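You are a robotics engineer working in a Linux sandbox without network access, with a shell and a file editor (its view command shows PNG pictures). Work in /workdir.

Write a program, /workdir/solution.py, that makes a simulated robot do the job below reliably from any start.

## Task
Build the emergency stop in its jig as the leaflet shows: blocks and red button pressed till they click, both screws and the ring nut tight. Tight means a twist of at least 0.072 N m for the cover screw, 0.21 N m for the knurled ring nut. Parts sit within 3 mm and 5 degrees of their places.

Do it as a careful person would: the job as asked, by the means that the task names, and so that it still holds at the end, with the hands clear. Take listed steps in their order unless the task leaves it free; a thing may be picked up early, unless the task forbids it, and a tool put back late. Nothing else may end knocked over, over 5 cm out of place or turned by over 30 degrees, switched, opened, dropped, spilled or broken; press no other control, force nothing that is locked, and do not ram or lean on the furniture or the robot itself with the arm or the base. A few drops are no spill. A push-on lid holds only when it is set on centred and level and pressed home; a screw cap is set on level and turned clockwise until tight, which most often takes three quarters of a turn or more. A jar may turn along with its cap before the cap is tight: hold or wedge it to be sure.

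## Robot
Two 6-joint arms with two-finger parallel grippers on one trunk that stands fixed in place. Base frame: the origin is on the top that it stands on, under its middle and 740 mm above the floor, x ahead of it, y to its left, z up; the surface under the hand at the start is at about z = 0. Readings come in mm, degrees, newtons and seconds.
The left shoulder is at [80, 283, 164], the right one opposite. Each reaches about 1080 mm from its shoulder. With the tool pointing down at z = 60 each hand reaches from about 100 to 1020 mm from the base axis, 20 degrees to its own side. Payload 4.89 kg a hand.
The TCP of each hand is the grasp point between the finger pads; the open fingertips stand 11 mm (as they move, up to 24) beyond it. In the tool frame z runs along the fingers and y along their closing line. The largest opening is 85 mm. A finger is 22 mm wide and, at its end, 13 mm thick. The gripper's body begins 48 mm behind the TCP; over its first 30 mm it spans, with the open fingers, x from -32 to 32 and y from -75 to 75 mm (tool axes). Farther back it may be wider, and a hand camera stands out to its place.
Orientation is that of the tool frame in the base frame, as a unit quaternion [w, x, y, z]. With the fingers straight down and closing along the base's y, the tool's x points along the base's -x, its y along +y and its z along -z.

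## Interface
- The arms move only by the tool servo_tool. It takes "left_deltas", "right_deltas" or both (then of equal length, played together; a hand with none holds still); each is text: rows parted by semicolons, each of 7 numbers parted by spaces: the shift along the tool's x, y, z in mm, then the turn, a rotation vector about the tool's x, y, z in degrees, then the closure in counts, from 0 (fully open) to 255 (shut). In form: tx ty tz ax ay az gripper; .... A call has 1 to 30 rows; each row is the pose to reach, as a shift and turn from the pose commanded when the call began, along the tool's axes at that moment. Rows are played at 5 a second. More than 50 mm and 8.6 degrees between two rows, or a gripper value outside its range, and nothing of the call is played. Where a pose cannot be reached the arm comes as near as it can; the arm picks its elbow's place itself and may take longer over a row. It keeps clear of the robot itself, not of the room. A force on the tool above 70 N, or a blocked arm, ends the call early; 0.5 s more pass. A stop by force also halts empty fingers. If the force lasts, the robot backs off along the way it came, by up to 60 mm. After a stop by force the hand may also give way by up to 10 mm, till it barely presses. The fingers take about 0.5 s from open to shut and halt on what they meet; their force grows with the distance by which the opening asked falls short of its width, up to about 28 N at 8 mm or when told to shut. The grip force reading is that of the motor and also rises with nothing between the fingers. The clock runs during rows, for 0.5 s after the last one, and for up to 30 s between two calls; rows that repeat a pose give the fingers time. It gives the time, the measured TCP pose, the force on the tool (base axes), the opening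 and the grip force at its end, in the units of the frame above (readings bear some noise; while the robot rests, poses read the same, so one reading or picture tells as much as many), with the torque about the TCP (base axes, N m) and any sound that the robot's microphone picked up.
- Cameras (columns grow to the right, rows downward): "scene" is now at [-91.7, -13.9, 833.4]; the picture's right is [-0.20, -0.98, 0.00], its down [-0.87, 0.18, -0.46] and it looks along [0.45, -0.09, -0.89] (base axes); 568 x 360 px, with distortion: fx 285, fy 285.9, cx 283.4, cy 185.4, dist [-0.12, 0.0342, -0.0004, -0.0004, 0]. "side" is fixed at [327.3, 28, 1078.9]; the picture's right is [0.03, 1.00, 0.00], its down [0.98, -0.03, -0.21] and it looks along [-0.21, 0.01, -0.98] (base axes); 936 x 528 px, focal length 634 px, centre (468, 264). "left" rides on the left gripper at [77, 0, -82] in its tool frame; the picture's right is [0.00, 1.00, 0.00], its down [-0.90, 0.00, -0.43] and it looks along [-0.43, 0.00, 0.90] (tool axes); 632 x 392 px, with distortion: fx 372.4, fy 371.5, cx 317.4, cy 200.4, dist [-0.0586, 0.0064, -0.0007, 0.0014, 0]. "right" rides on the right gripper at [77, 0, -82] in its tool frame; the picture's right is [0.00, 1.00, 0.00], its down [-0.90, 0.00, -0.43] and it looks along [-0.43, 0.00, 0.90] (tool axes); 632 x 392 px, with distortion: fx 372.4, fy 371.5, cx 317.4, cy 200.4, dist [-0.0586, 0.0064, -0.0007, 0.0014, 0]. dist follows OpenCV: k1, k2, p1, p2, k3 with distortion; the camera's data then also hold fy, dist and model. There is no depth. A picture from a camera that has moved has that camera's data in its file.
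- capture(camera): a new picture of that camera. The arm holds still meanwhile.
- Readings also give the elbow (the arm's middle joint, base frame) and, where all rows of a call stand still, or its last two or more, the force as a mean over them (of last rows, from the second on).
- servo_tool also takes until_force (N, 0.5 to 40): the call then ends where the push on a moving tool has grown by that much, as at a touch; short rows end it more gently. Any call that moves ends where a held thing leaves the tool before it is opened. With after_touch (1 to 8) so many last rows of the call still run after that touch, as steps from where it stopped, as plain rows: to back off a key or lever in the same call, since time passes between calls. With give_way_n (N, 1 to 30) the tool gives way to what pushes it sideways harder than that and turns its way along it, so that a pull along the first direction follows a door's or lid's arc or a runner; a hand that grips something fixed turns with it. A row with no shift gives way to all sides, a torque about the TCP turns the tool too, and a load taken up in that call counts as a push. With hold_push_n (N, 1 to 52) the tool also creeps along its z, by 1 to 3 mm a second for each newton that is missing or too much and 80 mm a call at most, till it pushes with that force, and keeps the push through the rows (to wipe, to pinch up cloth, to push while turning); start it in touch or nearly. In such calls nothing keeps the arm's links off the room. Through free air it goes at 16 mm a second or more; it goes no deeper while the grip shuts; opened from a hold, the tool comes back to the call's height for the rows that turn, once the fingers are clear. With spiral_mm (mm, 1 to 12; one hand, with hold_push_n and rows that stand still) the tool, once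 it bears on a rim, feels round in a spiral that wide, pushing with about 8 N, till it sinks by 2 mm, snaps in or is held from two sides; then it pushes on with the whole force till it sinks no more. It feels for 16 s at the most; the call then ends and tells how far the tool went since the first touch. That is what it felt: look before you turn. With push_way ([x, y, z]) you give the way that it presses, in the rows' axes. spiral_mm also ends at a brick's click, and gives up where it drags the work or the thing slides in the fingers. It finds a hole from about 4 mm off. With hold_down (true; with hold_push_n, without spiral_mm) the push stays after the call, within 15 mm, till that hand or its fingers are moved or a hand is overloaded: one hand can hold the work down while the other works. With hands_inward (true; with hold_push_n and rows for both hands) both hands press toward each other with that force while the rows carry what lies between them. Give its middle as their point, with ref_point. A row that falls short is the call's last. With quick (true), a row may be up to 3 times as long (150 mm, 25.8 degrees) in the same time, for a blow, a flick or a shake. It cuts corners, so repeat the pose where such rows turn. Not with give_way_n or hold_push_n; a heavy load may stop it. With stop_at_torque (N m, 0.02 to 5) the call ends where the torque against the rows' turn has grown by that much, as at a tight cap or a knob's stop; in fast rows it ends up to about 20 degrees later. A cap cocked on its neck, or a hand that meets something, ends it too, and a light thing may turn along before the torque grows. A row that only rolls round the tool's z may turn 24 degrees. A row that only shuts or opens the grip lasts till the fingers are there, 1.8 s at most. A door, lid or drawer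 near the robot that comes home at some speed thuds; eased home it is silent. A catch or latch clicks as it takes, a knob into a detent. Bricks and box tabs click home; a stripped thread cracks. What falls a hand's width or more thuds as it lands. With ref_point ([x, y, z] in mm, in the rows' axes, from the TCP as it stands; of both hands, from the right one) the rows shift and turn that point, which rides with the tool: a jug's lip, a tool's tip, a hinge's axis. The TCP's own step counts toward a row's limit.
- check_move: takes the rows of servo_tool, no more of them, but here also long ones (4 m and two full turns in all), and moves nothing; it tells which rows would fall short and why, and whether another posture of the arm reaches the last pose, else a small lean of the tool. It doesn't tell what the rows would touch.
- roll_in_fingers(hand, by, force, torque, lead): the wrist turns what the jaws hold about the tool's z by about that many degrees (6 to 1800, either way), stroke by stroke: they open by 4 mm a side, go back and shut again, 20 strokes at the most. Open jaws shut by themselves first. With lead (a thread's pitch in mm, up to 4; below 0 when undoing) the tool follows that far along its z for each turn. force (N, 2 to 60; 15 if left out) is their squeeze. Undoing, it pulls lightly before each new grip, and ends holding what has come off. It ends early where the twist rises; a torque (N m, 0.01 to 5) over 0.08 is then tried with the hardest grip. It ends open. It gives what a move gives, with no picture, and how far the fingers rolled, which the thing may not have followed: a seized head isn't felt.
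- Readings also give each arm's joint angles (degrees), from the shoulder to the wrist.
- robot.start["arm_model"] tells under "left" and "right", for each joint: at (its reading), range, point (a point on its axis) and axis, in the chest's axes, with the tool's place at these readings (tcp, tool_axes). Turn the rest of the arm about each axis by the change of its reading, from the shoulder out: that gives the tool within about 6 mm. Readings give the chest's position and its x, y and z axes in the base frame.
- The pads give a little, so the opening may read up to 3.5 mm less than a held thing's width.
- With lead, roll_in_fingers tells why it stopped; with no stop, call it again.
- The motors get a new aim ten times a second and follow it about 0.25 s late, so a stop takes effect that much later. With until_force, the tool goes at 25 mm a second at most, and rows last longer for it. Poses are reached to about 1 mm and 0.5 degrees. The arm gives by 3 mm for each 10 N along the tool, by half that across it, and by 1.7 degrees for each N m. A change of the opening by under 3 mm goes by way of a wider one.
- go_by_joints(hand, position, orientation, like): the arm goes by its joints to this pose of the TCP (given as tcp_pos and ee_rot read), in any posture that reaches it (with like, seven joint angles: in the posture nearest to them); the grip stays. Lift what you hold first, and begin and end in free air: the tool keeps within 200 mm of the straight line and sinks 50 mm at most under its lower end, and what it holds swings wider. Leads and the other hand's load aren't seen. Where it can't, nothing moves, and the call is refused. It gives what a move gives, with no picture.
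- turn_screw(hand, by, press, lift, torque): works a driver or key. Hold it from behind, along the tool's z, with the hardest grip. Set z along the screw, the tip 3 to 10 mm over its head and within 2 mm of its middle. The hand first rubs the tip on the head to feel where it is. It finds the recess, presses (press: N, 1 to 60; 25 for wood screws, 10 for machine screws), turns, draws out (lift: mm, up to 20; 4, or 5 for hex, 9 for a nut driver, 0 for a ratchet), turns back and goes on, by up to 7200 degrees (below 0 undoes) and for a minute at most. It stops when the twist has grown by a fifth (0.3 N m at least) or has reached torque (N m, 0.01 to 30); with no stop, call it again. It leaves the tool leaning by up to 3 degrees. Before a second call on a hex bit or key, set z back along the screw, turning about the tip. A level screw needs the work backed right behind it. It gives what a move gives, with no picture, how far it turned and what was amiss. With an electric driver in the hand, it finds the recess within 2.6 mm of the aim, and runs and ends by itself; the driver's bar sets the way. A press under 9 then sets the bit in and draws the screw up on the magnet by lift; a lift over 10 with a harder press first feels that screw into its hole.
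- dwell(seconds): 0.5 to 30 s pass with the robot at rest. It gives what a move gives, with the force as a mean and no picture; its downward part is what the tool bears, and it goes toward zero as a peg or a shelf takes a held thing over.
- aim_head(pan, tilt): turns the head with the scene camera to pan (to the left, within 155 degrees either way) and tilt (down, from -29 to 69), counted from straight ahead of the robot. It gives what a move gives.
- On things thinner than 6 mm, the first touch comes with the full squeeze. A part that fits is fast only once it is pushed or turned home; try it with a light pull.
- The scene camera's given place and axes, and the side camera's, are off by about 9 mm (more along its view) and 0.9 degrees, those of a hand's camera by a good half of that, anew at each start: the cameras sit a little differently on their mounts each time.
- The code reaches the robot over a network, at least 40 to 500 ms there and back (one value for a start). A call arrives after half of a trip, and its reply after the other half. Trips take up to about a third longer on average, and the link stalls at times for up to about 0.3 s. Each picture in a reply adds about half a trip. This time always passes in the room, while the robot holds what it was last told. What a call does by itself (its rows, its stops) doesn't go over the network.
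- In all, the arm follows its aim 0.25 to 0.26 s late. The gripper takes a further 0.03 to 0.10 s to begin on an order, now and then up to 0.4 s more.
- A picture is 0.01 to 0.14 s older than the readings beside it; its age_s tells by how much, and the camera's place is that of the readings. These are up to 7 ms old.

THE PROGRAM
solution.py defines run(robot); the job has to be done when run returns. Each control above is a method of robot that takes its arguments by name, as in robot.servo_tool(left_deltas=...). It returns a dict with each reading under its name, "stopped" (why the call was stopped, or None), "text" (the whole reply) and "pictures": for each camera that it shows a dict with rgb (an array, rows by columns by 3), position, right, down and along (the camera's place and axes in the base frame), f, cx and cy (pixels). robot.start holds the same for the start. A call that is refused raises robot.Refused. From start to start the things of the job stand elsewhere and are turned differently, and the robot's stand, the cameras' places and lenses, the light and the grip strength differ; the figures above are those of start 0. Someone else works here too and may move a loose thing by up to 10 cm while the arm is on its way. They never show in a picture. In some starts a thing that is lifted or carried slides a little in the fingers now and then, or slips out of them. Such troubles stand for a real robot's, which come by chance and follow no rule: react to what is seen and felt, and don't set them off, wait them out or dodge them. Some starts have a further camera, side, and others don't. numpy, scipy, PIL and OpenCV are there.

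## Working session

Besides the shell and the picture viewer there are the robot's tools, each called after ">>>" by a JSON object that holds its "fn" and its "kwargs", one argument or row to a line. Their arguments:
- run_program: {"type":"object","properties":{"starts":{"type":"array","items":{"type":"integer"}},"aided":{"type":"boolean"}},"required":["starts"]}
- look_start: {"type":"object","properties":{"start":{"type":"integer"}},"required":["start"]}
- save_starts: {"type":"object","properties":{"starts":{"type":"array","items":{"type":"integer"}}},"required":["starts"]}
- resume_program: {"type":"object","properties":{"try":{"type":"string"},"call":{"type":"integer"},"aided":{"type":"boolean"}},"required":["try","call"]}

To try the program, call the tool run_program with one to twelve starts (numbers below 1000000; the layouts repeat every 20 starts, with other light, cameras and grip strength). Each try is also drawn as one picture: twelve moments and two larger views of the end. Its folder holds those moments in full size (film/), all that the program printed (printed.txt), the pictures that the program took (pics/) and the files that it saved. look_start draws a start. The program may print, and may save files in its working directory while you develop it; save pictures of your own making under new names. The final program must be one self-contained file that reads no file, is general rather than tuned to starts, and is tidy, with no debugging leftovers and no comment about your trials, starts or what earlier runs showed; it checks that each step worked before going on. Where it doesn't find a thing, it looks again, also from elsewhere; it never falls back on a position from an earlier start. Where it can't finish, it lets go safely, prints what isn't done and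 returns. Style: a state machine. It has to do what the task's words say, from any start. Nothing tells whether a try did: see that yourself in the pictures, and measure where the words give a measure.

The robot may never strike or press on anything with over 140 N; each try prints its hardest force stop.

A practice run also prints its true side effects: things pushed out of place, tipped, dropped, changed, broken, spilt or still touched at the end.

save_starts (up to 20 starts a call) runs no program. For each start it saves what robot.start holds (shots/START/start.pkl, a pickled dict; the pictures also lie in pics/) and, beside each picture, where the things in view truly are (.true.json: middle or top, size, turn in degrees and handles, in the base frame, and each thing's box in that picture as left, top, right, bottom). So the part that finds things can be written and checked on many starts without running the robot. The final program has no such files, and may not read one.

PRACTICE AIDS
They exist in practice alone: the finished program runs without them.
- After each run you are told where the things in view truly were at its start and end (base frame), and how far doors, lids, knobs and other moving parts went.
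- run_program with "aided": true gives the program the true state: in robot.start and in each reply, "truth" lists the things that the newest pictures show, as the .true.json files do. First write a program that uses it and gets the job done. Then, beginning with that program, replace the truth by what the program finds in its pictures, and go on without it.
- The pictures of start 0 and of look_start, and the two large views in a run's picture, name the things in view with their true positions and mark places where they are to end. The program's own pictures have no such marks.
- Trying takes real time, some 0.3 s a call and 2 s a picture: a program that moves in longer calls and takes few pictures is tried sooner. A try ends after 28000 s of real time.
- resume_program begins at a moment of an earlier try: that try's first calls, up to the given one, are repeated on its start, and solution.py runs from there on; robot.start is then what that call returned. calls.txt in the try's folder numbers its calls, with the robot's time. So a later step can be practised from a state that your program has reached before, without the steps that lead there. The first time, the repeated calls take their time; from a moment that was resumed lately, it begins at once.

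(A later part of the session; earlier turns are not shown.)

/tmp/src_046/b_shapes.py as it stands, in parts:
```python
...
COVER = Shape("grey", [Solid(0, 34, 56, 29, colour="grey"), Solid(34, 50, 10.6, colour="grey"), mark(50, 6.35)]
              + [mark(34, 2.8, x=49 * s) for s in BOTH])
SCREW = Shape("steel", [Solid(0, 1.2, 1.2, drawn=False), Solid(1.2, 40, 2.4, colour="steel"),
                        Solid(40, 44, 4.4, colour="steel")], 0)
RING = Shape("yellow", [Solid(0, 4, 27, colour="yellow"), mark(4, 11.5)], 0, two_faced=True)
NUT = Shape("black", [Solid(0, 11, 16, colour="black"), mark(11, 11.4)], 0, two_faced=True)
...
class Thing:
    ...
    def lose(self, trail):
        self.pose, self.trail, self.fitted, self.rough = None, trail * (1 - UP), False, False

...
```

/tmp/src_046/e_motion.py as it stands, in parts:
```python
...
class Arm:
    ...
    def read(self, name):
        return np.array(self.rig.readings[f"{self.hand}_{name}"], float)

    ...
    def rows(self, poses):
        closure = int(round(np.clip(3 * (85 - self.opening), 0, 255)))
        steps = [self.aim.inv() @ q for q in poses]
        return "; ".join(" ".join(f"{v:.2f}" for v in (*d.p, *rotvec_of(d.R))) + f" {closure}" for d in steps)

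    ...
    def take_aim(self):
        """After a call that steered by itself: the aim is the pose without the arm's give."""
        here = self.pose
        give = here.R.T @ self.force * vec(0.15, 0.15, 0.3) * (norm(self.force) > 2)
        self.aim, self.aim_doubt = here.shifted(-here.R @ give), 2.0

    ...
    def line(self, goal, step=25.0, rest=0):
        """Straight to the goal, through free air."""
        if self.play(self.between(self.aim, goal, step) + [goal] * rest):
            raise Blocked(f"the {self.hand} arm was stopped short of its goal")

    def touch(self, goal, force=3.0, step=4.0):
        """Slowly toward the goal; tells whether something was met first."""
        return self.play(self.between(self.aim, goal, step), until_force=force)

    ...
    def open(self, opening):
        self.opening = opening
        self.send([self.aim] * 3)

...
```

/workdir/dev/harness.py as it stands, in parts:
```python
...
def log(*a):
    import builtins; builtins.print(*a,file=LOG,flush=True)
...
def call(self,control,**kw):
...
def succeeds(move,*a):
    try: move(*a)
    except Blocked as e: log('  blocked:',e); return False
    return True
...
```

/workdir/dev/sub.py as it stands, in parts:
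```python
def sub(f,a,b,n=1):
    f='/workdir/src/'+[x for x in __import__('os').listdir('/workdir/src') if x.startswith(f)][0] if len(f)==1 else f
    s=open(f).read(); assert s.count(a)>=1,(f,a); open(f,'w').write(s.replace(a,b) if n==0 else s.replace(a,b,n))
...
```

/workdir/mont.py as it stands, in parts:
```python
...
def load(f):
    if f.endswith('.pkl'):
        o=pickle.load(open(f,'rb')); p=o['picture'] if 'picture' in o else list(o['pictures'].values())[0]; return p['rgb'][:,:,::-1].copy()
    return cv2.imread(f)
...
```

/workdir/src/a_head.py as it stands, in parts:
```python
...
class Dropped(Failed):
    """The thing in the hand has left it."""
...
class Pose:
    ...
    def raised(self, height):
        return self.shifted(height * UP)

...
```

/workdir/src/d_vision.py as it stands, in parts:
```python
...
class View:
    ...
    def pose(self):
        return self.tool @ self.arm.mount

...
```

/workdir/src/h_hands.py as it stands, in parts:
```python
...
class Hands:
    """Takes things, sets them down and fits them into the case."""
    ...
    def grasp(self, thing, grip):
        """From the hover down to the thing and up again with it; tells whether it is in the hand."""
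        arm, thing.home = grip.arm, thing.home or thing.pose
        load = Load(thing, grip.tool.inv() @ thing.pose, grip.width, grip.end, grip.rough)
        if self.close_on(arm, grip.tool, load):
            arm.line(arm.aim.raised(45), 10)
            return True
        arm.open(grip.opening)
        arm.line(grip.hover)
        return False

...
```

View /workdir/runs/048_start19/film.png

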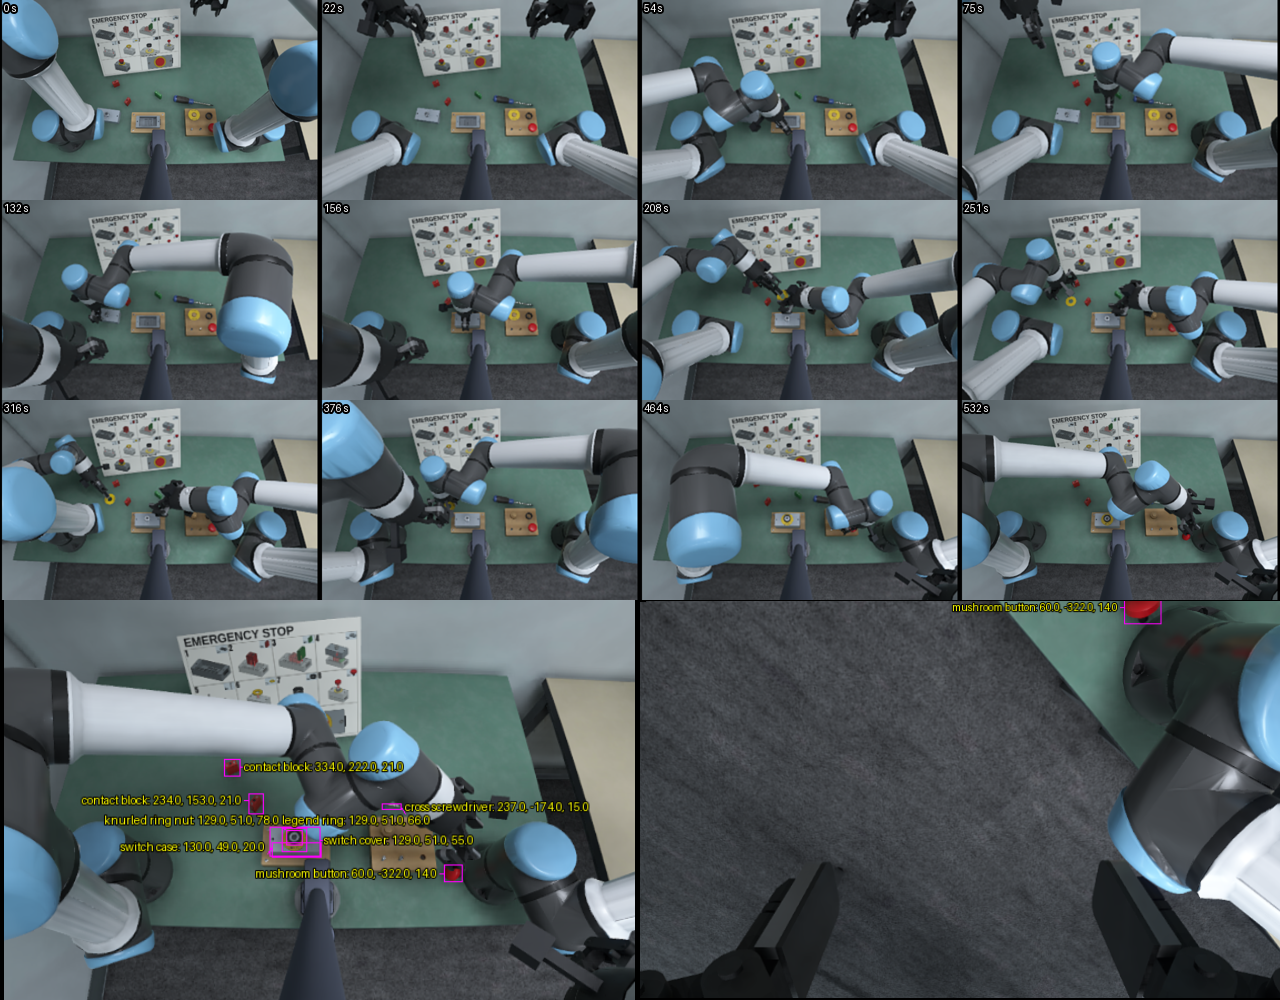

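```bash
cd /workdir; cat src/e_motion.py; ./lg.sh 048_start7 RING NUT 200 | grep -n -E "PRINT|left the tool|held|lettering|FORCED| n[0-9]+ .* w[0-4]\.[0-9] " | head -50
```

```text
# ------------------------------------------------------------------ motion

FREE_GAP = 14.0         # kept from things on the way between two places
PARKED_GAP = 40.0       # kept between the arms on top of what the robot itself asks for
TIME_LIMIT = 3600.0     # seconds


@dataclass(eq=False)
class Load:
    """A thing in the fingers, its pose in the tool frame and its width."""
    thing: Thing
    pose: Pose
    width: float
    end: Pose = None        # the tool's pose where the thing is to go
    rough: bool = False     # it was taken anyhow, only to be moved
    before: object = None   # the load as the other hand had it, if it was passed on


def tool_spheres(opening, load=None):
    spheres = gripper_spheres(opening)
    if load is None:
        return spheres
    centres, radii = load.thing.shape.spheres
    return join([spheres, (load.pose.apply(centres), radii)])


def arms_gap(a, b, between_hands=25.0):
    """By how much two arms (sphere groups) are farther apart than the robot asks for."""
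    links_a, links_b = join(a[:3]), join(b[:3])
    return np.min([gap(links_a, links_b) - 48, gap(links_a, b[3]) - 25,
                   gap(a[3], links_b) - 25, gap(a[3], b[3]) - between_hands], axis=0)


class Arm:
    """One arm: its readings, the pose it was last sent to (aim), and its moves."""

    def __init__(self, rig, hand):
        self.rig, self.hand = rig, hand
        start = rig.readings
        self.base = np.add(start["arm_model"][hand]["point"][0], start["chest position"])
        self.aim, self.aim_doubt = self.pose, 1.0
        self.mount = self.pose.inv() @ camera_pose(start["pictures"][hand])
        self.opening, self.load = 85.0, None

    def read(self, name):
        return np.array(self.rig.readings[f"{self.hand}_{name}"], float)

    @property
    def pose(self):
        return Pose(self.read("tcp_pos"), Rotation.from_quat(np.roll(self.read("ee_rot"), -1)).as_matrix())

    @property
    def force(self):
        return self.read("contact_force")

    @property
    def width(self):
        return float(self.read("width"))

    @property
    def partner(self):
        return self.rig.arms[OTHER[self.hand]]

    # What the arm takes up, and how much room it has.

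    def skeleton(self, poses):
        return Skeleton(self.hand, self.base, np.array([q.p for q in poses]), np.array([q.R for q in poses]))

    def tool(self):
        return tool_spheres(max(self.width, self.opening), self.load)

    def body(self, poses=None, tool=None):
        return self.skeleton(poses or [self.pose]).spheres(tool or self.tool())

    def own_room(self, poses, tool):
        """By how much each gap to the arm itself, the mast and the walls exceeds its least (poses x kinds)."""
        bones = self.skeleton(poses)
        upper, fore, wrist, hand = bones.spheres(tool)
        centres, radii = whole = join([upper, fore, wrist, hand])
        walls = np.minimum(centres - ROOM[0], ROOM[1] - centres).min(-1) - radii
        post = column(self.partner.base)
        return np.c_[np.where(bones.reachable, 500, -500), gap(wrist, upper) - 45, gap(hand, upper) - 22,
                     gap(hand, fore) - 10, gap(whole, MAST) - 12, gap(hand, post) - 25,
                     gap(join([fore, wrist]), post) - 48, walls[:, len(upper[1]):].min(1)]

    def bench_room(self, poses, tool, without=()):
        """The least gap to the bench and the things on it, for each pose."""
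        centres, radii = spheres = join(self.body(poses, tool)[1:])
        lowest = (centres[..., 2] - radii).min(1)
        gaps = [lowest - self.rig.floor]
        for thing in self.rig.standing():
            if thing not in without and thing.top + 60 > lowest.min():
                gaps.append(thing.gap(spheres) - thing.doubt)
        return np.min(gaps, axis=0)

    def room(self, poses, tool):
        return np.c_[self.own_room(poses, tool), self.bench_room(poses, tool) - FREE_GAP,
                     arms_gap(self.body(poses, tool), self.partner.body())]

    def stations(self, heights, roll):
        """Upright poses round the arm's base, with its last joint at this angle."""
        spots = [pointing_down(self.base * (1 - UP) + radius * toward(angle) + z * UP)
                 for z in heights for radius in (290, 390, 490, 590) for angle in range(-140, 141, 20)]
        return [pointing_down(q.p, heading + roll) for q, heading in zip(spots, self.skeleton(spots).heading)]

    def lookouts(self, target, distance, aside=0.0):
        """Roomy poses from which the camera sees the target that far ahead (and aside), nearest first."""
        poses = [pointing_down(0 * UP, yaw, lean) for lean in (0, -15, 15) for yaw in range(0, 360, 30)]
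        poses = [q.shifted(target - (q @ self.mount).apply([aside, -0.06 * distance, distance])) for q in poses]
        tool = self.tool()
        room = np.c_[self.own_room(poses, tool), self.bench_room(poses, tool) - FREE_GAP].min(1)
        costs = [self.aim.angle_to(q) + 10 * (180 - q.tilt) + 8 * max(30 - r, 0) for q, r in zip(poses, room)]
        return [poses[i] for i in np.argsort(costs) if room[i] > 5]

    def view_of(self, picture):
        links = [(c[0], r) for c, r in self.body()[:3] + self.partner.body()]
        feet = beads(self.base * (1 - UP), self.partner.base * (1 - UP), 64, 2)
        return View(picture, self, join(links + [feet, MAST, MAST_BAR.spheres()]))

    def look(self):
        return self.view_of(self.rig.call("capture", camera=self.hand)["pictures"][self.hand])

    # Paths.

    def between(self, a, b, step, angle=8.0):
        """Poses after a up to b, turning the way that the last joint can go."""
        bones = self.skeleton([a, b])
        leans, yaws = [swing(-UP, q.R[:, 2]) for q in (a, b)], []
        for q, lean, rough in zip((a, b), leans, bones.heading + bones.roll):
            yaws.append(rough + wrap(bearing((turn(-lean) @ q.R @ DOWNWARD)[:, 0]) - rough))
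        if a.angle_to(b) < 30:
            yaws[1] = yaws[0] + wrap(yaws[1] - yaws[0])
        count = max(1, math.ceil(norm(b.p - a.p) / step),
                    math.ceil((norm(leans[1] - leans[0]) + abs(yaws[1] - yaws[0])) / angle))
        share = np.arange(1, count + 1)[:, None] / count
        axes = turn(leans[0] + share * (leans[1] - leans[0])) @ turn((yaws[0] + share * (yaws[1] - yaws[0])) * UP)
        return [Pose(p, R @ DOWNWARD) for p, R in zip(a.p + share * (b.p - a.p), axes)]

    def route(self, goal, tool):
        """The corners of a clear way to the goal: a lazy search over a grid of stations."""
        ends = [self.aim, goal]
        end_room = self.room(ends, tool)
        if end_room[1].min() < -FREE_GAP:
            raise Blocked(f"the {self.hand} arm has no room at its goal")
        lifts = [(end.at_height(z), np.minimum(room, 0)) for end, room in zip(ends, end_room)
                 for z in (end.p[2] + 40, 200, 270, 340, 430, 540, 650) if z > end.p[2]]
        rolls = np.clip(self.skeleton(ends).roll, -150, 150)
        grid = [q for roll in rolls for q in self.stations((220, 340, 480, 650), roll)]
        nodes = ends + [q for q, _ in lifts] + grid
        room = self.room(nodes, tool)
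        least = np.vstack([end_room] + [r for _, r in lifts] + [0 * room[-len(grid):]])
        keep = np.flatnonzero((room >= np.minimum(least, 0) - 1).all(1))
        nodes, least = [nodes[i] for i in keep], np.minimum(room[keep], 0) - 1.5
        bones = self.skeleton(nodes)
        places = np.c_[bones.p, 1.5 * bones.roll, 2 * bones.heading, 100 * bones.R[:, :, 2]]
        costs, clear = norm(places[:, None] - places) + 60, set()
        for _ in range(400):
            before = dijkstra(costs, indices=1, return_predecessors=True)[1]
            way = [0]
            while way[-1] not in (1, -9999):
                way.append(before[way[-1]])
            if way[-1] != 1:
                break
            for i, j in zip(way, way[1:]):
                if (i, j) not in clear:
                    poses = [nodes[i]] + self.between(nodes[i], nodes[j], 16, 6)
                    if (np.abs(np.diff(self.skeleton(poses).roll)).max() > 40
                            or (self.room(poses, tool) < np.minimum(least[i], least[j])).any()):
                        costs[i, j] = costs[j, i] = 0
                        break
                    clear.add((i, j))
            else:
                return [nodes[i] for i in way]
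        raise Blocked(f"the {self.hand} arm finds no clear way")

    # Moves.

    def rows(self, poses):
        closure = int(round(np.clip(3 * (85 - self.opening), 0, 255)))
        steps = [self.aim.inv() @ q for q in poses]
        return "; ".join(" ".join(f"{v:.2f}" for v in (*d.p, *rotvec_of(d.R))) + f" {closure}" for d in steps)

    def send(self, poses, **options):
        """Plays one call's worth of poses; tells whether it was stopped on the way."""
        reply = self.rig.call("servo_tool", **{f"{self.hand}_deltas": self.rows(poses)}, **options)
        goal, here = poses[-1], self.pose
        self.aim_doubt += 0.02 + (norm(goal.p - self.aim.p) / 200) ** 2
        stopped = bool(reply["stopped"]) or "out of reach" in reply["text"]
        if stopped or "hold_push_n" in options:
            self.take_aim()
        elif norm(self.force) < 2:
            trust = self.aim_doubt / (self.aim_doubt + 1)
            self.aim_doubt *= 1 - trust
            self.aim = goal.turned(trust * rotvec_of(here.R @ goal.R.T)).shifted(trust * (here.p - goal.p))
        else:
            self.aim = goal
        if "left the tool" in str(reply["stopped"]):
            self.rig.call("dwell", seconds=1)
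        self.check_load()
        return stopped

    def take_aim(self):
        """After a call that steered by itself: the aim is the pose without the arm's give."""
        here = self.pose
        give = here.R.T @ self.force * vec(0.15, 0.15, 0.3) * (norm(self.force) > 2)
        self.aim, self.aim_doubt = here.shifted(-here.R @ give), 2.0

    def check_load(self):
        if self.load and self.opening == 0 and self.width < 0.35 * self.load.width:
            thing, self.load = self.load.thing, None
            thing.lose(self.pose.p)
            raise Dropped(f"the {thing.name} has left the {self.hand} hand")

    def play(self, poses, **options):
        while poses:
            count = 1
            while count < min(30, len(poses)) and self.aim.angle_to(poses[count]) < 165:
                count += 1
            if self.send(poses[:count], **options):
                return True
            poses = poses[count:]
        return False

    def line(self, goal, step=25.0, rest=0):
        """Straight to the goal, through free air."""
        if self.play(self.between(self.aim, goal, step) + [goal] * rest):
            raise Blocked(f"the {self.hand} arm was stopped short of its goal")

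    def touch(self, goal, force=3.0, step=4.0):
        """Slowly toward the goal; tells whether something was met first."""
        return self.play(self.between(self.aim, goal, step), until_force=force)

    def settle(self, goal, within=0.8):
        """To the goal, correcting until the reading agrees with it."""
        if norm(self.aim.p - goal.p) > 1 or self.aim.angle_to(goal) > 0.5:
            self.line(goal, 10)
        for _ in range(6):
            error = self.pose.p - goal.p
            if norm(error) < within:
                break
            self.line(self.aim.shifted(-0.6 * error))

    def go(self, goal):
        """To the goal by a clear way."""
        self.follow(self.route(goal, self.tool()))

    def follow(self, corners):
        poses = [q for a, b in zip(corners, corners[1:]) for q in self.between(a, b, 32 if self.load else 45)]
        if self.play(poses + corners[-1:] * 2):
            raise Blocked(f"the {self.hand} arm was stopped on its way")

    def travel(self, goal, onward=()):
        """To the goal, once the other arm has left room there and at the onward poses."""
        self.make_room([goal, *onward])
        try:
            corners = self.route(goal, self.tool())
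        except Blocked:
            over = [end.at_height(max(end.p[2], 270)) for end in (self.aim, goal)]
            self.make_room([goal, *onward, *over, *self.between(*over, 150, 60)])
            corners = self.route(goal, self.tool())
        self.follow(corners)

    def draw_up(self, z):
        """Straight up to this height, yielding sideways so that a wedged load does not lift what it is in."""
        if norm(self.force[:2]) < 2:
            return self.line(self.aim.at_height(z), 6)
        self.play(self.between(self.aim, self.aim.at_height(z), 2), give_way_n=1.5)
        self.take_aim()
        self.line(self.aim.at_height(z), 6)

    def back_off(self, distance):
        self.line(self.aim.shifted(-distance * self.aim.R[:, 2]))

    def open(self, opening):
        self.opening = opening
        self.send([self.aim] * 3)

    def parking(self, body):
        """Where this arm can stand clear of the other one's body (at several poses), best first."""
        spots = self.stations((430, 650), float(np.clip(self.skeleton([self.aim]).roll[0], -120, 120)))
        tool = self.tool()
        fits = np.c_[self.own_room(spots, tool), self.bench_room(spots, tool) - 2 * FREE_GAP].min(1) > 5
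        spots = [self.aim] + [q for q, ok in zip(spots, fits) if ok]
        (centres, radii), *rest = self.body(spots, tool)
        fixed = len(column(self.base)[1])
        mine = [(centres[:, fixed:], radii[fixed:]), *rest]
        gaps = np.min([arms_gap(mine, [(c[i], r) for c, r in body]) for i in range(len(body[0][0]))], axis=0)
        costs = np.array([norm(q.p - self.aim.p) for q in spots]) - 20 * np.minimum(gaps, 2 * PARKED_GAP)
        if gaps[0] > PARKED_GAP:
            costs[0] = -np.inf
        return [(spots[i], gaps[i]) for i in np.argsort(costs) if gaps[i] > 0]

    def make_room(self, poses):
        """Parks the other arm where it leaves room for this one at these poses."""
        other = self.partner
        for attempt in range(2):
            for spot, _ in other.parking(self.body([self.aim] + poses))[:4]:
                if spot is other.aim or succeeds(other.go, spot):
                    return
            if attempt == 0 and not any(succeeds(self.go, q) for q, _ in self.parking(other.body())[1:4]):
                break
        raise Blocked(f"the {other.hand} arm cannot get out of the way")


def succeeds(move, *arguments):
    try:
        move(*arguments)
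    except Blocked:
        return False
    return True


class Rig:
    """The robot, its latest readings and what is known of the bench."""

    def __init__(self, robot, things):
        self.robot, self.readings, self.things = robot, dict(robot.start), things
        self.floor = 300.0      # the hands stay above this until the bench has been seen
        self.clicks, self.deadline = 0, self.readings["t"] + TIME_LIMIT
        self.arms = {hand: Arm(self, hand) for hand in SIDE}

    def call(self, control, **arguments):
        if self.readings["t"] > self.deadline:
            raise OutOfTime
        try:
            reply = getattr(self.robot, control)(**arguments)
        except self.robot.Refused as refusal:
            raise Blocked(f"{control} was refused: {refusal}") from refusal
        self.readings.update(reply)
        self.clicks += any(sound in str(reply.get("heard")) for sound in ("snap", "click"))
        return reply

    def holder(self, thing):
        return next((arm for arm in self.arms.values() if arm.load and arm.load.thing is thing), None)

    def standing(self):
        """The things whose place is known and that are in no hand."""
        return [t for t in self.things if t.pose is not None and not self.holder(t)]
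10: held legend ring d[-0.6 0.3 0.6] rot[0.1 0.5 0. ] a0.84 at[-0.3 0.3 20.5] tilt 0.4 TRUE [130. 50. 98.] y-90.0 t0 err [-0.8 1.2 0.2]
11:FORCED FLIP
13: held legend ring d[-0.3 -0.1 0.2] rot[-0.1 -0.1 0. ] a0.82 at[-0.6 0.2 20.6] tilt 44.9 TRUE [206. 64. 142.] y-119.0 t45 err [0.4 1.5 0.3]
16: #73 t237 l n3 [220. 89. 170.2] y-30 l45.1 F[-0.4 0.8 0.9] w3.8 g25 
19: #76 t242 l n3 [220. 88.9 170.2] y-30 l45.1 F[ 0.2 -0.1 0.4] w3.8 g25 
20: #77 t249 l n23 [142.9 199.7 104. ] y90 l35.0 F[ 0.3 -0.2 -0.2] w3.8 g25 
21: held legend ring d[-0.5 0.2 0.2] rot[-0.2 -0.4 0.1] a0.84 at[-0.2 2.2 39.1] tilt 125.2 TRUE [120. 200. 71.] y180.0 t125 err [ 0.4 -0. 1.1]
22: #79 t252 l n10 [142. 200. 68.4] y90 l34.6 F[ 0.5 -0.1 0. ] w3.8 g25 {'uf': 3.0} 
23: #80 t255 l n15 [143.4 200.8 56.3] y90 l34.6 F[-0.1 -0.1 -0.1] w3.8 g25 {'uf': 3.0} st 10 (left hand): F
26:PRINT Trouble with RING: forced flip
45: held legend ring d[-0.4 0.2 0.6] rot[ 0.5 0.7 -0. ] a0.86 at[-0.6 0.2 20.4] tilt 0.7 TRUE [130. 50. 99.] y-90.0 t180 err [-0.6 0. -0.2]
46: lettering None
48: held legend ring d[-0.4 -0. 0.3] rot[ 0. -0.2 0. ] a0.79 at[-1. 0.2 20.6] tilt 45.0 TRUE [206. 65. 143.] y-120.0 t135 err [ 0.5 0.5 -0. ]
51: #111 t341 l n3 [220.2 89.1 170.7] y-30 l44.8 F[ 0.3 -0.5 0. ] w4.0 g25 
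54: #114 t346 l n3 [220.3 89.2 170.6] y-31 l44.8 F[-0.4 0.8 -0.7] w4.0 g25 
55: #115 t352 l n23 [141.9 200. 105.3] y90 l35.1 F[-0.2 0.1 0.1] w4.0 g25 
56: held legend ring d[-0.2 0.1 -0.1] rot[-0.1 -0.2 -0.1] a0.79 at[-0.2 2.1 38.8] tilt 125.2 TRUE [119. 200. 73.] y180.0 t55 err [0.5 0.3 0.6]
57: #117 t356 l n10 [142.5 199.9 67.8] y90 l35.1 F[ 0.6 -1.1 0. ] w0.0 g21 {'uf': 3.0} 
58:PRINT Trouble with RING: the legend ring has left the left hand
60: #118 t357 r n10 [168.9 2. 214.8] y60 l45.4 F[-0.4 0.3 -0.2] w72.0 g0 st 1 (left hand): the held thing left the tool; the commanded pose is now the measured one
80: held legend ring d[-0.1 0.2 0.7] rot[ 0.4 0.1 -0. ] a0.86 at[-0.4 0.2 20.5] tilt 0.4 TRUE [130. 49. 99.] y-81.0 t0 err [ 0.1 -0.1 -0.1]
81: lettering 9.29669542956962
84: held legend ring d[-0.1 0.1 0.2] rot[ 0.3 -0. -0. ] a0.85 at[-0.5 0.2 20.7] tilt 0.2 TRUE [130. 50. 98.] y-90.0 t1 err [ 0.5 -0.6 0.2]
```

```bash
cd /workdir; python3 - <<'E'
exec(open('/workdir/dev/sub.py').read())
sub('h','''            arm.line(arm.aim.raised(45), 10)
            return True
''','''            if not succeeds(arm.line, arm.aim.raised(45), 10):
                arm.line(grip.hover, 10)
            return True
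''')
E
cat > dev/testD.py <<'E'
ORDER='SURVEY CALIBRATE INVENTORY COVER FIRST_SCREW RUN_FIRST_SCREW SECOND_SCREW RUN_SECOND_SCREW RING NUT TIGHTEN_NUT'.split()
PLAN={}
TRIALS={}
DONE=set()
_feel=Hands.feel_in
def feel_in(self,arm,seat,end,offsets):
    thing=arm.load.thing
    if thing.shape in (SCREW,NUT) and thing.name not in DONE:
        DONE.add(thing.name)
        arm.touch(end.raised(seat.rim+(3 if thing.name!='first screw' else -6)))
        arm.opening=arm.load.width+8; rows=arm.rows([arm.aim]*3); arm.opening=0
        self.rig.call('servo_tool',**{arm.hand+'_deltas':rows}); arm.take_aim()
        arm.load=None; thing.lose(arm.pose.p); log('FORCED DROP',thing.name,arm.pose.p)
        raise Dropped('forced '+thing.name)
    return _feel(self,arm,seat,end,offsets)
Hands.feel_in=feel_in
E
python3 build.py dev/harness.py dev/droptest.py dev/testD.py; cat src/g_scout.py
```

```text
# ----------------------------------------------------------------- looking

OVERVIEWS = ((230, 190, 180), (230, 190, 0), (200, 300, 90), (330, 120, -90), (150, 120, 135), (380, 260, -135))
CALIBRATION_VIEWS = ((210, 0), (250, 60), (200, -30), (260, -70), (190, 25), (230, -10), (280, 40), (220, 50))


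class Scout:
    """Finds the things on the bench with the hands' cameras."""

    def __init__(self, rig):
        self.rig = rig
        self.mistakes = []      # finds that did not hold, as things

    def free_arms(self):
        return [arm for arm in self.rig.arms.values() if not arm.load]

    @staticmethod
    def look_from(arm, pose):
        """The view from this pose, as a list that is empty if the arm cannot get there."""
        arm.opening = 85.0
        return [arm.look()] if succeeds(arm.travel, pose) else []

    def overviews(self):
        """Views of the bench from high up, each from another place."""
        for (x, y, yaw), arm in itertools.product(OVERVIEWS, self.free_arms()):
            side = SIDE[arm.hand]
            yield from self.look_from(arm, pointing_down([x, side * y, 480], side * yaw))

    def closeups(self, point, distances=(210, 300), sides=2):
        """Views of a point from several distances and sides."""
        for distance in distances:
            options = [(arm, pose) for arm in sorted(self.free_arms(), key=lambda a: norm(a.aim.p - point))
                       for pose in arm.lookouts(point, distance)]
            used = []
            for arm, pose in options:
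                if len(used) < sides and all(pose.angle_to(q) > 80 for q in used):
                    used.append(pose)
                    yield from self.look_from(arm, pose)

    def finder(self, view, thing):
        return Finder(view, thing.shape, [t for t in self.rig.standing() if t is not thing])

    def mistaken(self, thing, find):
        """Whether a find like this one has been looked at closely before, and did not hold."""
        for wrong in (t for t in self.mistakes if t.shape is thing.shape):
            apart, alike = norm(find.pose.apply(wrong.shape.middle) - wrong.middle), find.pose.R[2] @ wrong.pose.R[2]
            if (apart < 8 and abs(alike) > 0.9) if find.credible(thing.shape) else apart < 30:
                return True
        return False

    def credible(self, thing, finds):
        """Those of the finds that may be the thing, best first."""
        return sorted((f for f in finds if f.credible(thing.shape) and not self.mistaken(thing, f)),
                      key=lambda f: -f.score)

    def leads(self, thing, finds):
        """Those of the finds that may be the thing as it leans on another one, best first."""
        least = 0.6 if thing.shape.colour in NEUTRALS else 0.35
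        finds = [f for f in finds if f.overlap > least and self.close_to_others(thing, f.pose)]
        return sorted((f for f in finds if not self.mistaken(thing, f)), key=lambda f: -f.score)

    def close_to_others(self, thing, pose):
        return any(replace(thing, pose=pose).touches(other, 15) for other in self.rig.standing() if other is not thing)

    def finds(self, views, thing, near=None):
        return self.credible(thing, [find for view in views for find in self.finder(view, thing).finds(near)])

    def disbelieve(self, thing):
        self.mistakes.append(replace(thing))
        thing.pose = None

    def spot(self, views, thing, near=None):
        """Gives the thing the pose of its best find, if there is one."""
        finds = self.finds(views, thing, near)
        if finds:
            thing.pose, thing.ground, thing.doubt = finds[0].pose, finds[0].ground, 2.0
        return bool(finds)

    def locate(self, thing):
        """Looks for a thing: where it was last, then over the whole bench, then place by place."""
        places = [vec(x, y, 0) for x in (130, 290, 0) for y in (0, -190, 190, -380, 380)]
        rounds = [() if thing.trail is None else self.closeups(thing.trail), self.overviews()]
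        for views in rounds + [self.closeups(place, (280,), 1) for place in places]:
            finds = []
            for view in views:
                finds += self.finder(view, thing).finds()
                if self.follow(thing, self.credible(thing, finds)):
                    return
            if self.follow(thing, self.leads(thing, finds)[:4]):
                return
        self.mistakes = []
        raise Failed(f"the {thing.name} is nowhere to be seen")

    def follow(self, thing, finds):
        """Examines one find after another; tells whether one of them is the thing."""
        for find in finds:
            if not self.mistaken(thing, find):
                thing.pose, thing.ground, thing.doubt = find.pose, find.ground, 2.0
                if self.examine(thing):
                    return True
        return False

    def examine(self, thing):
        """Looks closely from several sides how the thing rests; tells whether it is there."""
        finders = [self.finder(view, thing) for view in self.closeups(thing.middle, (230,), 3)]
        finds = self.joint_finds(finders, thing)
        sure = self.credible(thing, finds)
        rough = [f for f in finds if f.overlap > 0.7 and (f.agreement > 0.4 or thing.shape.colour not in NEUTRALS)]
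        if not sure + rough:
            self.disbelieve(thing)
            return False
        find = max(sure or rough, key=lambda f: f.score)
        thing.pose, thing.ground = likest(find.pose, thing.pose, thing.shape), find.ground
        thing.doubt, thing.rough = 1.0, not sure
        return True

    def joint_finds(self, finders, thing):
        """The poses near the thing's own that fit all the finders' views."""
        middle, shape = thing.middle, thing.shape
        rough = [(finder, find) for finder in finders for find in finder.finds(middle, 110) + [finder.again(thing)]
                 if find.overlap > 0.35 and norm(find.pose.apply(shape.middle) - middle) < 70]
        flat = [replace(f, pose=f.pose.turned(yaw * UP, f.pose.apply(shape.middle)), likely=min(f.likely, 0))
                for _, f in rough if f.overlap > 0.6 or f.agreement > 0.6
                for yaw in range(0, 360, 90 if shape.period and f.pose.tilt > 5 else 360)]
        finds = [seen_by_all(finders, find) for find in flat]
        if len(finders) > 1 and (self.close_to_others(thing, thing.pose) or not self.credible(thing, finds)):
            finds += leaning_finds(finders, rough)
        solid = [t for t in self.rig.standing() if t.fitted and shape.two_faced]
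        return [f for f in finds if all(t.gap((f.pose.apply(shape.corners), 0)) > -3 for t in solid)]

    def confirm(self, view, thing):
        """Measures a thing in a close view; one that is not there loses its pose."""
        middle, finder = thing.middle, self.finder(view, thing)
        again = finder.again(thing)
        finds = self.credible(thing, finder.finds(middle) + [again])
        if thing.lying and thing.doubt <= 1:    # in a single view, a thing that lies may seem turned end for end
            finds = [f for f in finds if f is again or f.overlap > again.overlap + 0.08]
        if finds:
            find = max(finds, key=lambda f: f.score + 0.3 * (norm(f.pose.apply(thing.shape.middle) - middle) < 20))
            thing.pose, thing.ground, thing.doubt = likest(find.pose, thing.pose, thing.shape), find.ground, 1.0
        elif thing.doubt > 1 or again.overlap < 0.6:
            thing.lose(middle)

    def neighbour_moved(self, view, target):
        """Follows the loose things round the target; tells whether one of them has been moved."""
        moved = False
        for thing in self.rig.standing():
            if thing is not target and thing.loose and norm(thing.middle - target.middle) < 200:
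                finds = self.finds([view], thing, thing.middle)
                shifts = [norm(f.pose.apply(thing.shape.middle) - thing.middle) for f in finds]
                if finds and min(shifts) > 15 and finds[0].overlap > 0.8 and finds[0].agreement > 0.7:
                    thing.pose, thing.ground, moved = finds[0].pose, finds[0].ground, True
        return moved

    def calibrate(self, arm, jig):
        """Finds the camera's place on the hand from views of the jig.  Gives the jig's pose and,
        for each way round that the case may lie, its pose and agreement."""
        views, rough = [], []
        for distance, aside in CALIBRATION_VIEWS:
            poses = arm.lookouts(jig.middle, distance, aside)
            poses.sort(key=lambda q: -min([80] + [q.angle_to(view.tool) for view in views]))
            for view in itertools.islice((v for q in poses[:3] for v in self.look_from(arm, q)), 1):
                for find in Finder(view, JIG, []).finds(jig.pose.p, 60)[:1]:
                    views.append(view)
                    rough.append(likest(find.pose, jig.pose, JIG))
            if len(views) >= 5:
                fits = [calibrate(arm, views, rough, jig.pose, jig.pose.turned(yaw * UP)) for yaw in (0, 180)]
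                mount, pose, _, agreements = max(fits, key=lambda fit: fit[3][1].mean())
                if agreements[0].mean() > 0.6 and agreements[1].mean() > 0.7:
                    arm.mount = mount
                    return pose, [(fit[2], fit[3][1].mean()) for fit in fits]
        raise Failed(f"the {arm.hand} camera's views of the jig do not agree")


def likest(pose, other, shape):
    """Among the poses in which the shape looks the same, the one that is turned most like the other."""
    if shape.two_faced and pose.R[:, 2] @ other.R[:, 2] < 0:
        pose = shape.turned_over(pose)
    if shape.period == 0 and pose.R[2, 2] * other.R[2, 2] > 0.996:
        return Pose(pose.p, other.R)
    twins = [pose] + [pose @ upright(yaw=180)] * (shape.period == 180)
    return min(twins, key=other.angle_to)
```

>>> {"fn": "run_program", "kwargs": {
  "starts": [3,8,14,16],
  "aided": true
}}

```text
start 3: the program ran to its end; ended at 800 s after 269 calls; force stops 0; side effects: none; picture: runs/049_start3/film.png
truly, at the start (base frame, mm): switch cover middle [179.0, 265.0, 25.0], turned -65.0 degrees; legend ring middle [158.0, -165.0, 44.0], turned -90.0 degrees; contact block middle [16.0, 130.0, 21.0], turned -22.0 degrees; contact block middle [265.0, 68.0, 21.0], turned 130.0 degrees; terminal block middle [82.0, 302.0, 20.0], turned -158.0 degrees; knurled ring nut middle [161.0, -239.0, 36.0], turned 93.0 degrees; mushroom button middle [95.0, -245.0, 38.0], turned 90.0 degrees; leaflet middle [519.0, 36.0, 133.0], turned -95.0 degrees
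truly, at the end (base frame, mm): switch cover middle [130.0, 49.0, 55.0], turned 90.0 degrees; legend ring middle [158.0, -165.0, 44.0], turned -90.0 degrees; contact block middle [16.0, 130.0, 21.0], turned -22.0 degrees; contact block middle [265.0, 68.0, 21.0], turned 130.0 degrees; terminal block middle [82.0, 302.0, 20.0], turned -158.0 degrees; knurled ring nut middle [161.0, -239.0, 36.0], turned 93.0 degrees; mushroom button middle [95.0, -245.0, 38.0], turned 90.0 degrees; switch case middle [130.0, 48.0, 20.0], turned -90.0 degrees
Trouble with FIRST_SCREW: forced first screw
Trouble with FIRST_SCREW: the first screw is nowhere to be seen
GAVE UP FIRST_SCREW
File "solution.py", line 2614, in act
    _act(self)
    ~~~~^^^^^^
  File "solution.py", line 2341, in act
    action(*arguments)
    ~~~~~~^^^^^^^^^^^^
  File "solution.py", line 2499, in run_down
    self.hands.screw_down(screw, screw.pose.apply(66 * UP), 9, 0.8, RUN_DOWN, FINGER_TWIST)
                                 ^^^^^^^^^^^^^^^^
AttributeError: 'NoneType' object has no attribute 'apply'

start 8: the program ran to its end; ended at 865 s after 222 calls; force stops 0; side effects: none; picture: runs/049_start8/film.png
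truly, at the start (base frame, mm): switch cover middle [85.0, -219.0, 25.0], turned 134.0 degrees; legend ring middle [142.0, 165.0, 44.0], turned 90.0 degrees; contact block middle [192.0, -266.0, 21.0], turned -154.0 degrees; contact block middle [253.0, -245.0, 21.0], turned -23.0 degrees; terminal block middle [268.0, -116.0, 20.0], turned 136.0 degrees; knurled ring nut middle [152.0, 226.0, 36.0], turned -90.0 degrees; mushroom button middle [205.0, 245.0, 38.0], turned -90.0 degrees
truly, at the end (base frame, mm): switch cover middle [170.0, -50.0, 55.0], turned 91.0 degrees; legend ring middle [169.0, -50.0, 66.0], turned 91.0 degrees; contact block middle [192.0, -266.0, 21.0], turned -154.0 degrees; contact block middle [253.0, -245.0, 21.0], turned -23.0 degrees; terminal block middle [268.0, -116.0, 20.0], turned 136.0 degrees; cover screw middle [170.0, -1.0, 46.0], turned -146.0 degrees; cover screw middle [170.0, -99.0, 46.0], turned -136.0 degrees; knurled ring nut middle [170.0, -50.0, 73.0], turned 102.0 degrees; mushroom button middle [205.0, 245.0, 38.0], turned -90.0 degrees; switch case middle [170.0, -49.0, 20.0], turned 91.0 degrees; leaflet middle [-177.0, -96.0, 133.0], turned 90.0 degrees; cross screwdriver middle [31.0, 228.0, 15.0], turned 77.0 degrees
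Trouble with COVER: the cover has left the left hand
Trouble with FIRST_SCREW: forced first screw
Trouble with SECOND_SCREW: forced second screw
Trouble with NUT: forced ring nut
The emergency stop is built.

start 14: the program ran to its end; ended at 759 s after 182 calls; force stops 0; side effects: none; picture: runs/049_start14/film.png
truly, at the start (base frame, mm): switch cover middle [271.0, 350.0, 25.0], turned -1.0 degrees; legend ring middle [158.0, -65.0, 44.0], turned -90.0 degrees; contact block middle [280.0, 128.0, 21.0], turned -174.0 degrees; contact block middle [-4.0, 159.0, 21.0], turned 168.0 degrees; terminal block middle [24.0, 259.0, 20.0], turned -56.0 degrees; knurled ring nut middle [161.0, -132.0, 36.0], turned 89.0 degrees; mushroom button middle [95.0, -145.0, 38.0], turned 90.0 degrees; leaflet middle [449.0, 42.0, 133.0], turned -82.0 degrees; cross screwdriver middle [246.0, -111.0, 15.0], turned -81.0 degrees; switch case middle [130.0, 149.0, 20.0], turned -90.0 degrees
truly, at the end (base frame, mm): switch cover middle [130.0, 150.0, 55.0], turned 91.0 degrees; legend ring middle [130.0, 150.0, 66.0], turned -90.0 degrees; contact block middle [280.0, 128.0, 21.0], turned -174.0 degrees; contact block middle [-4.0, 159.0, 21.0], turned 168.0 degrees; terminal block middle [24.0, 259.0, 20.0], turned -56.0 degrees; cover screw middle [130.0, 101.0, 46.0], turned 61.0 degrees; cover screw middle [130.0, 199.0, 46.0], turned -154.0 degrees; knurled ring nut middle [130.0, 150.0, 73.0], turned 100.0 degrees; mushroom button middle [95.0, -145.0, 38.0], turned 90.0 degrees; switch case middle [130.0, 149.0, 20.0], turned -89.0 degrees; cross screwdriver middle [246.0, -111.0, 15.0], turned -81.0 degrees; leaflet middle [449.0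, 42.0, 133.0], turned -82.0 degrees
Trouble with FIRST_SCREW: forced first screw
Trouble with SECOND_SCREW: forced second screw
Trouble with NUT: forced ring nut
The emergency stop is built.

start 16: the program ran to its end; ended at 907 s after 219 calls; force stops 0; side effects: none; picture: runs/049_start16/film.png
truly, at the start (base frame, mm): switch cover middle [90.0, -115.0, 25.0], turned 49.0 degrees; legend ring middle [192.0, 215.0, 44.0], turned 90.0 degrees; contact block middle [253.0, -402.0, 21.0], turned -58.0 degrees; contact block middle [317.0, -174.0, 21.0], turned 114.0 degrees; terminal block middle [218.0, 97.0, 20.0], turned 54.0 degrees; knurled ring nut middle [188.0, 280.0, 36.0], turned -126.0 degrees; mushroom button middle [255.0, 295.0, 38.0], turned -90.0 degrees
truly, at the end (base frame, mm): switch cover middle [220.0, 0.0, 55.0], turned 90.0 degrees; legend ring middle [220.0, 1.0, 66.0], turned 90.0 degrees; contact block middle [253.0, -402.0, 21.0], turned -58.0 degrees; contact block middle [317.0, -174.0, 21.0], turned 114.0 degrees; terminal block middle [218.0, 97.0, 20.0], turned 54.0 degrees; cover screw middle [220.0, 49.0, 46.0], turned -145.0 degrees; cover screw middle [220.0, -49.0, 46.0], turned 116.0 degrees; knurled ring nut middle [220.0, 0.0, 73.0], turned 62.0 degrees; mushroom button middle [255.0, 295.0, 38.0], turned -90.0 degrees; switch case middle [220.0, 1.0, 20.0], turned 91.0 degrees; cross screwdriver middle [81.0, 238.0, 15.0], turned 72.0 degrees; leaflet middle [-174.0, 49.0, 133.0], turned 86.0 degrees
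Trouble with FIRST_SCREW: forced first screw
Trouble with SECOND_SCREW: forced second screw
Trouble with NUT: forced ring nut
The emergency stop is built.
```

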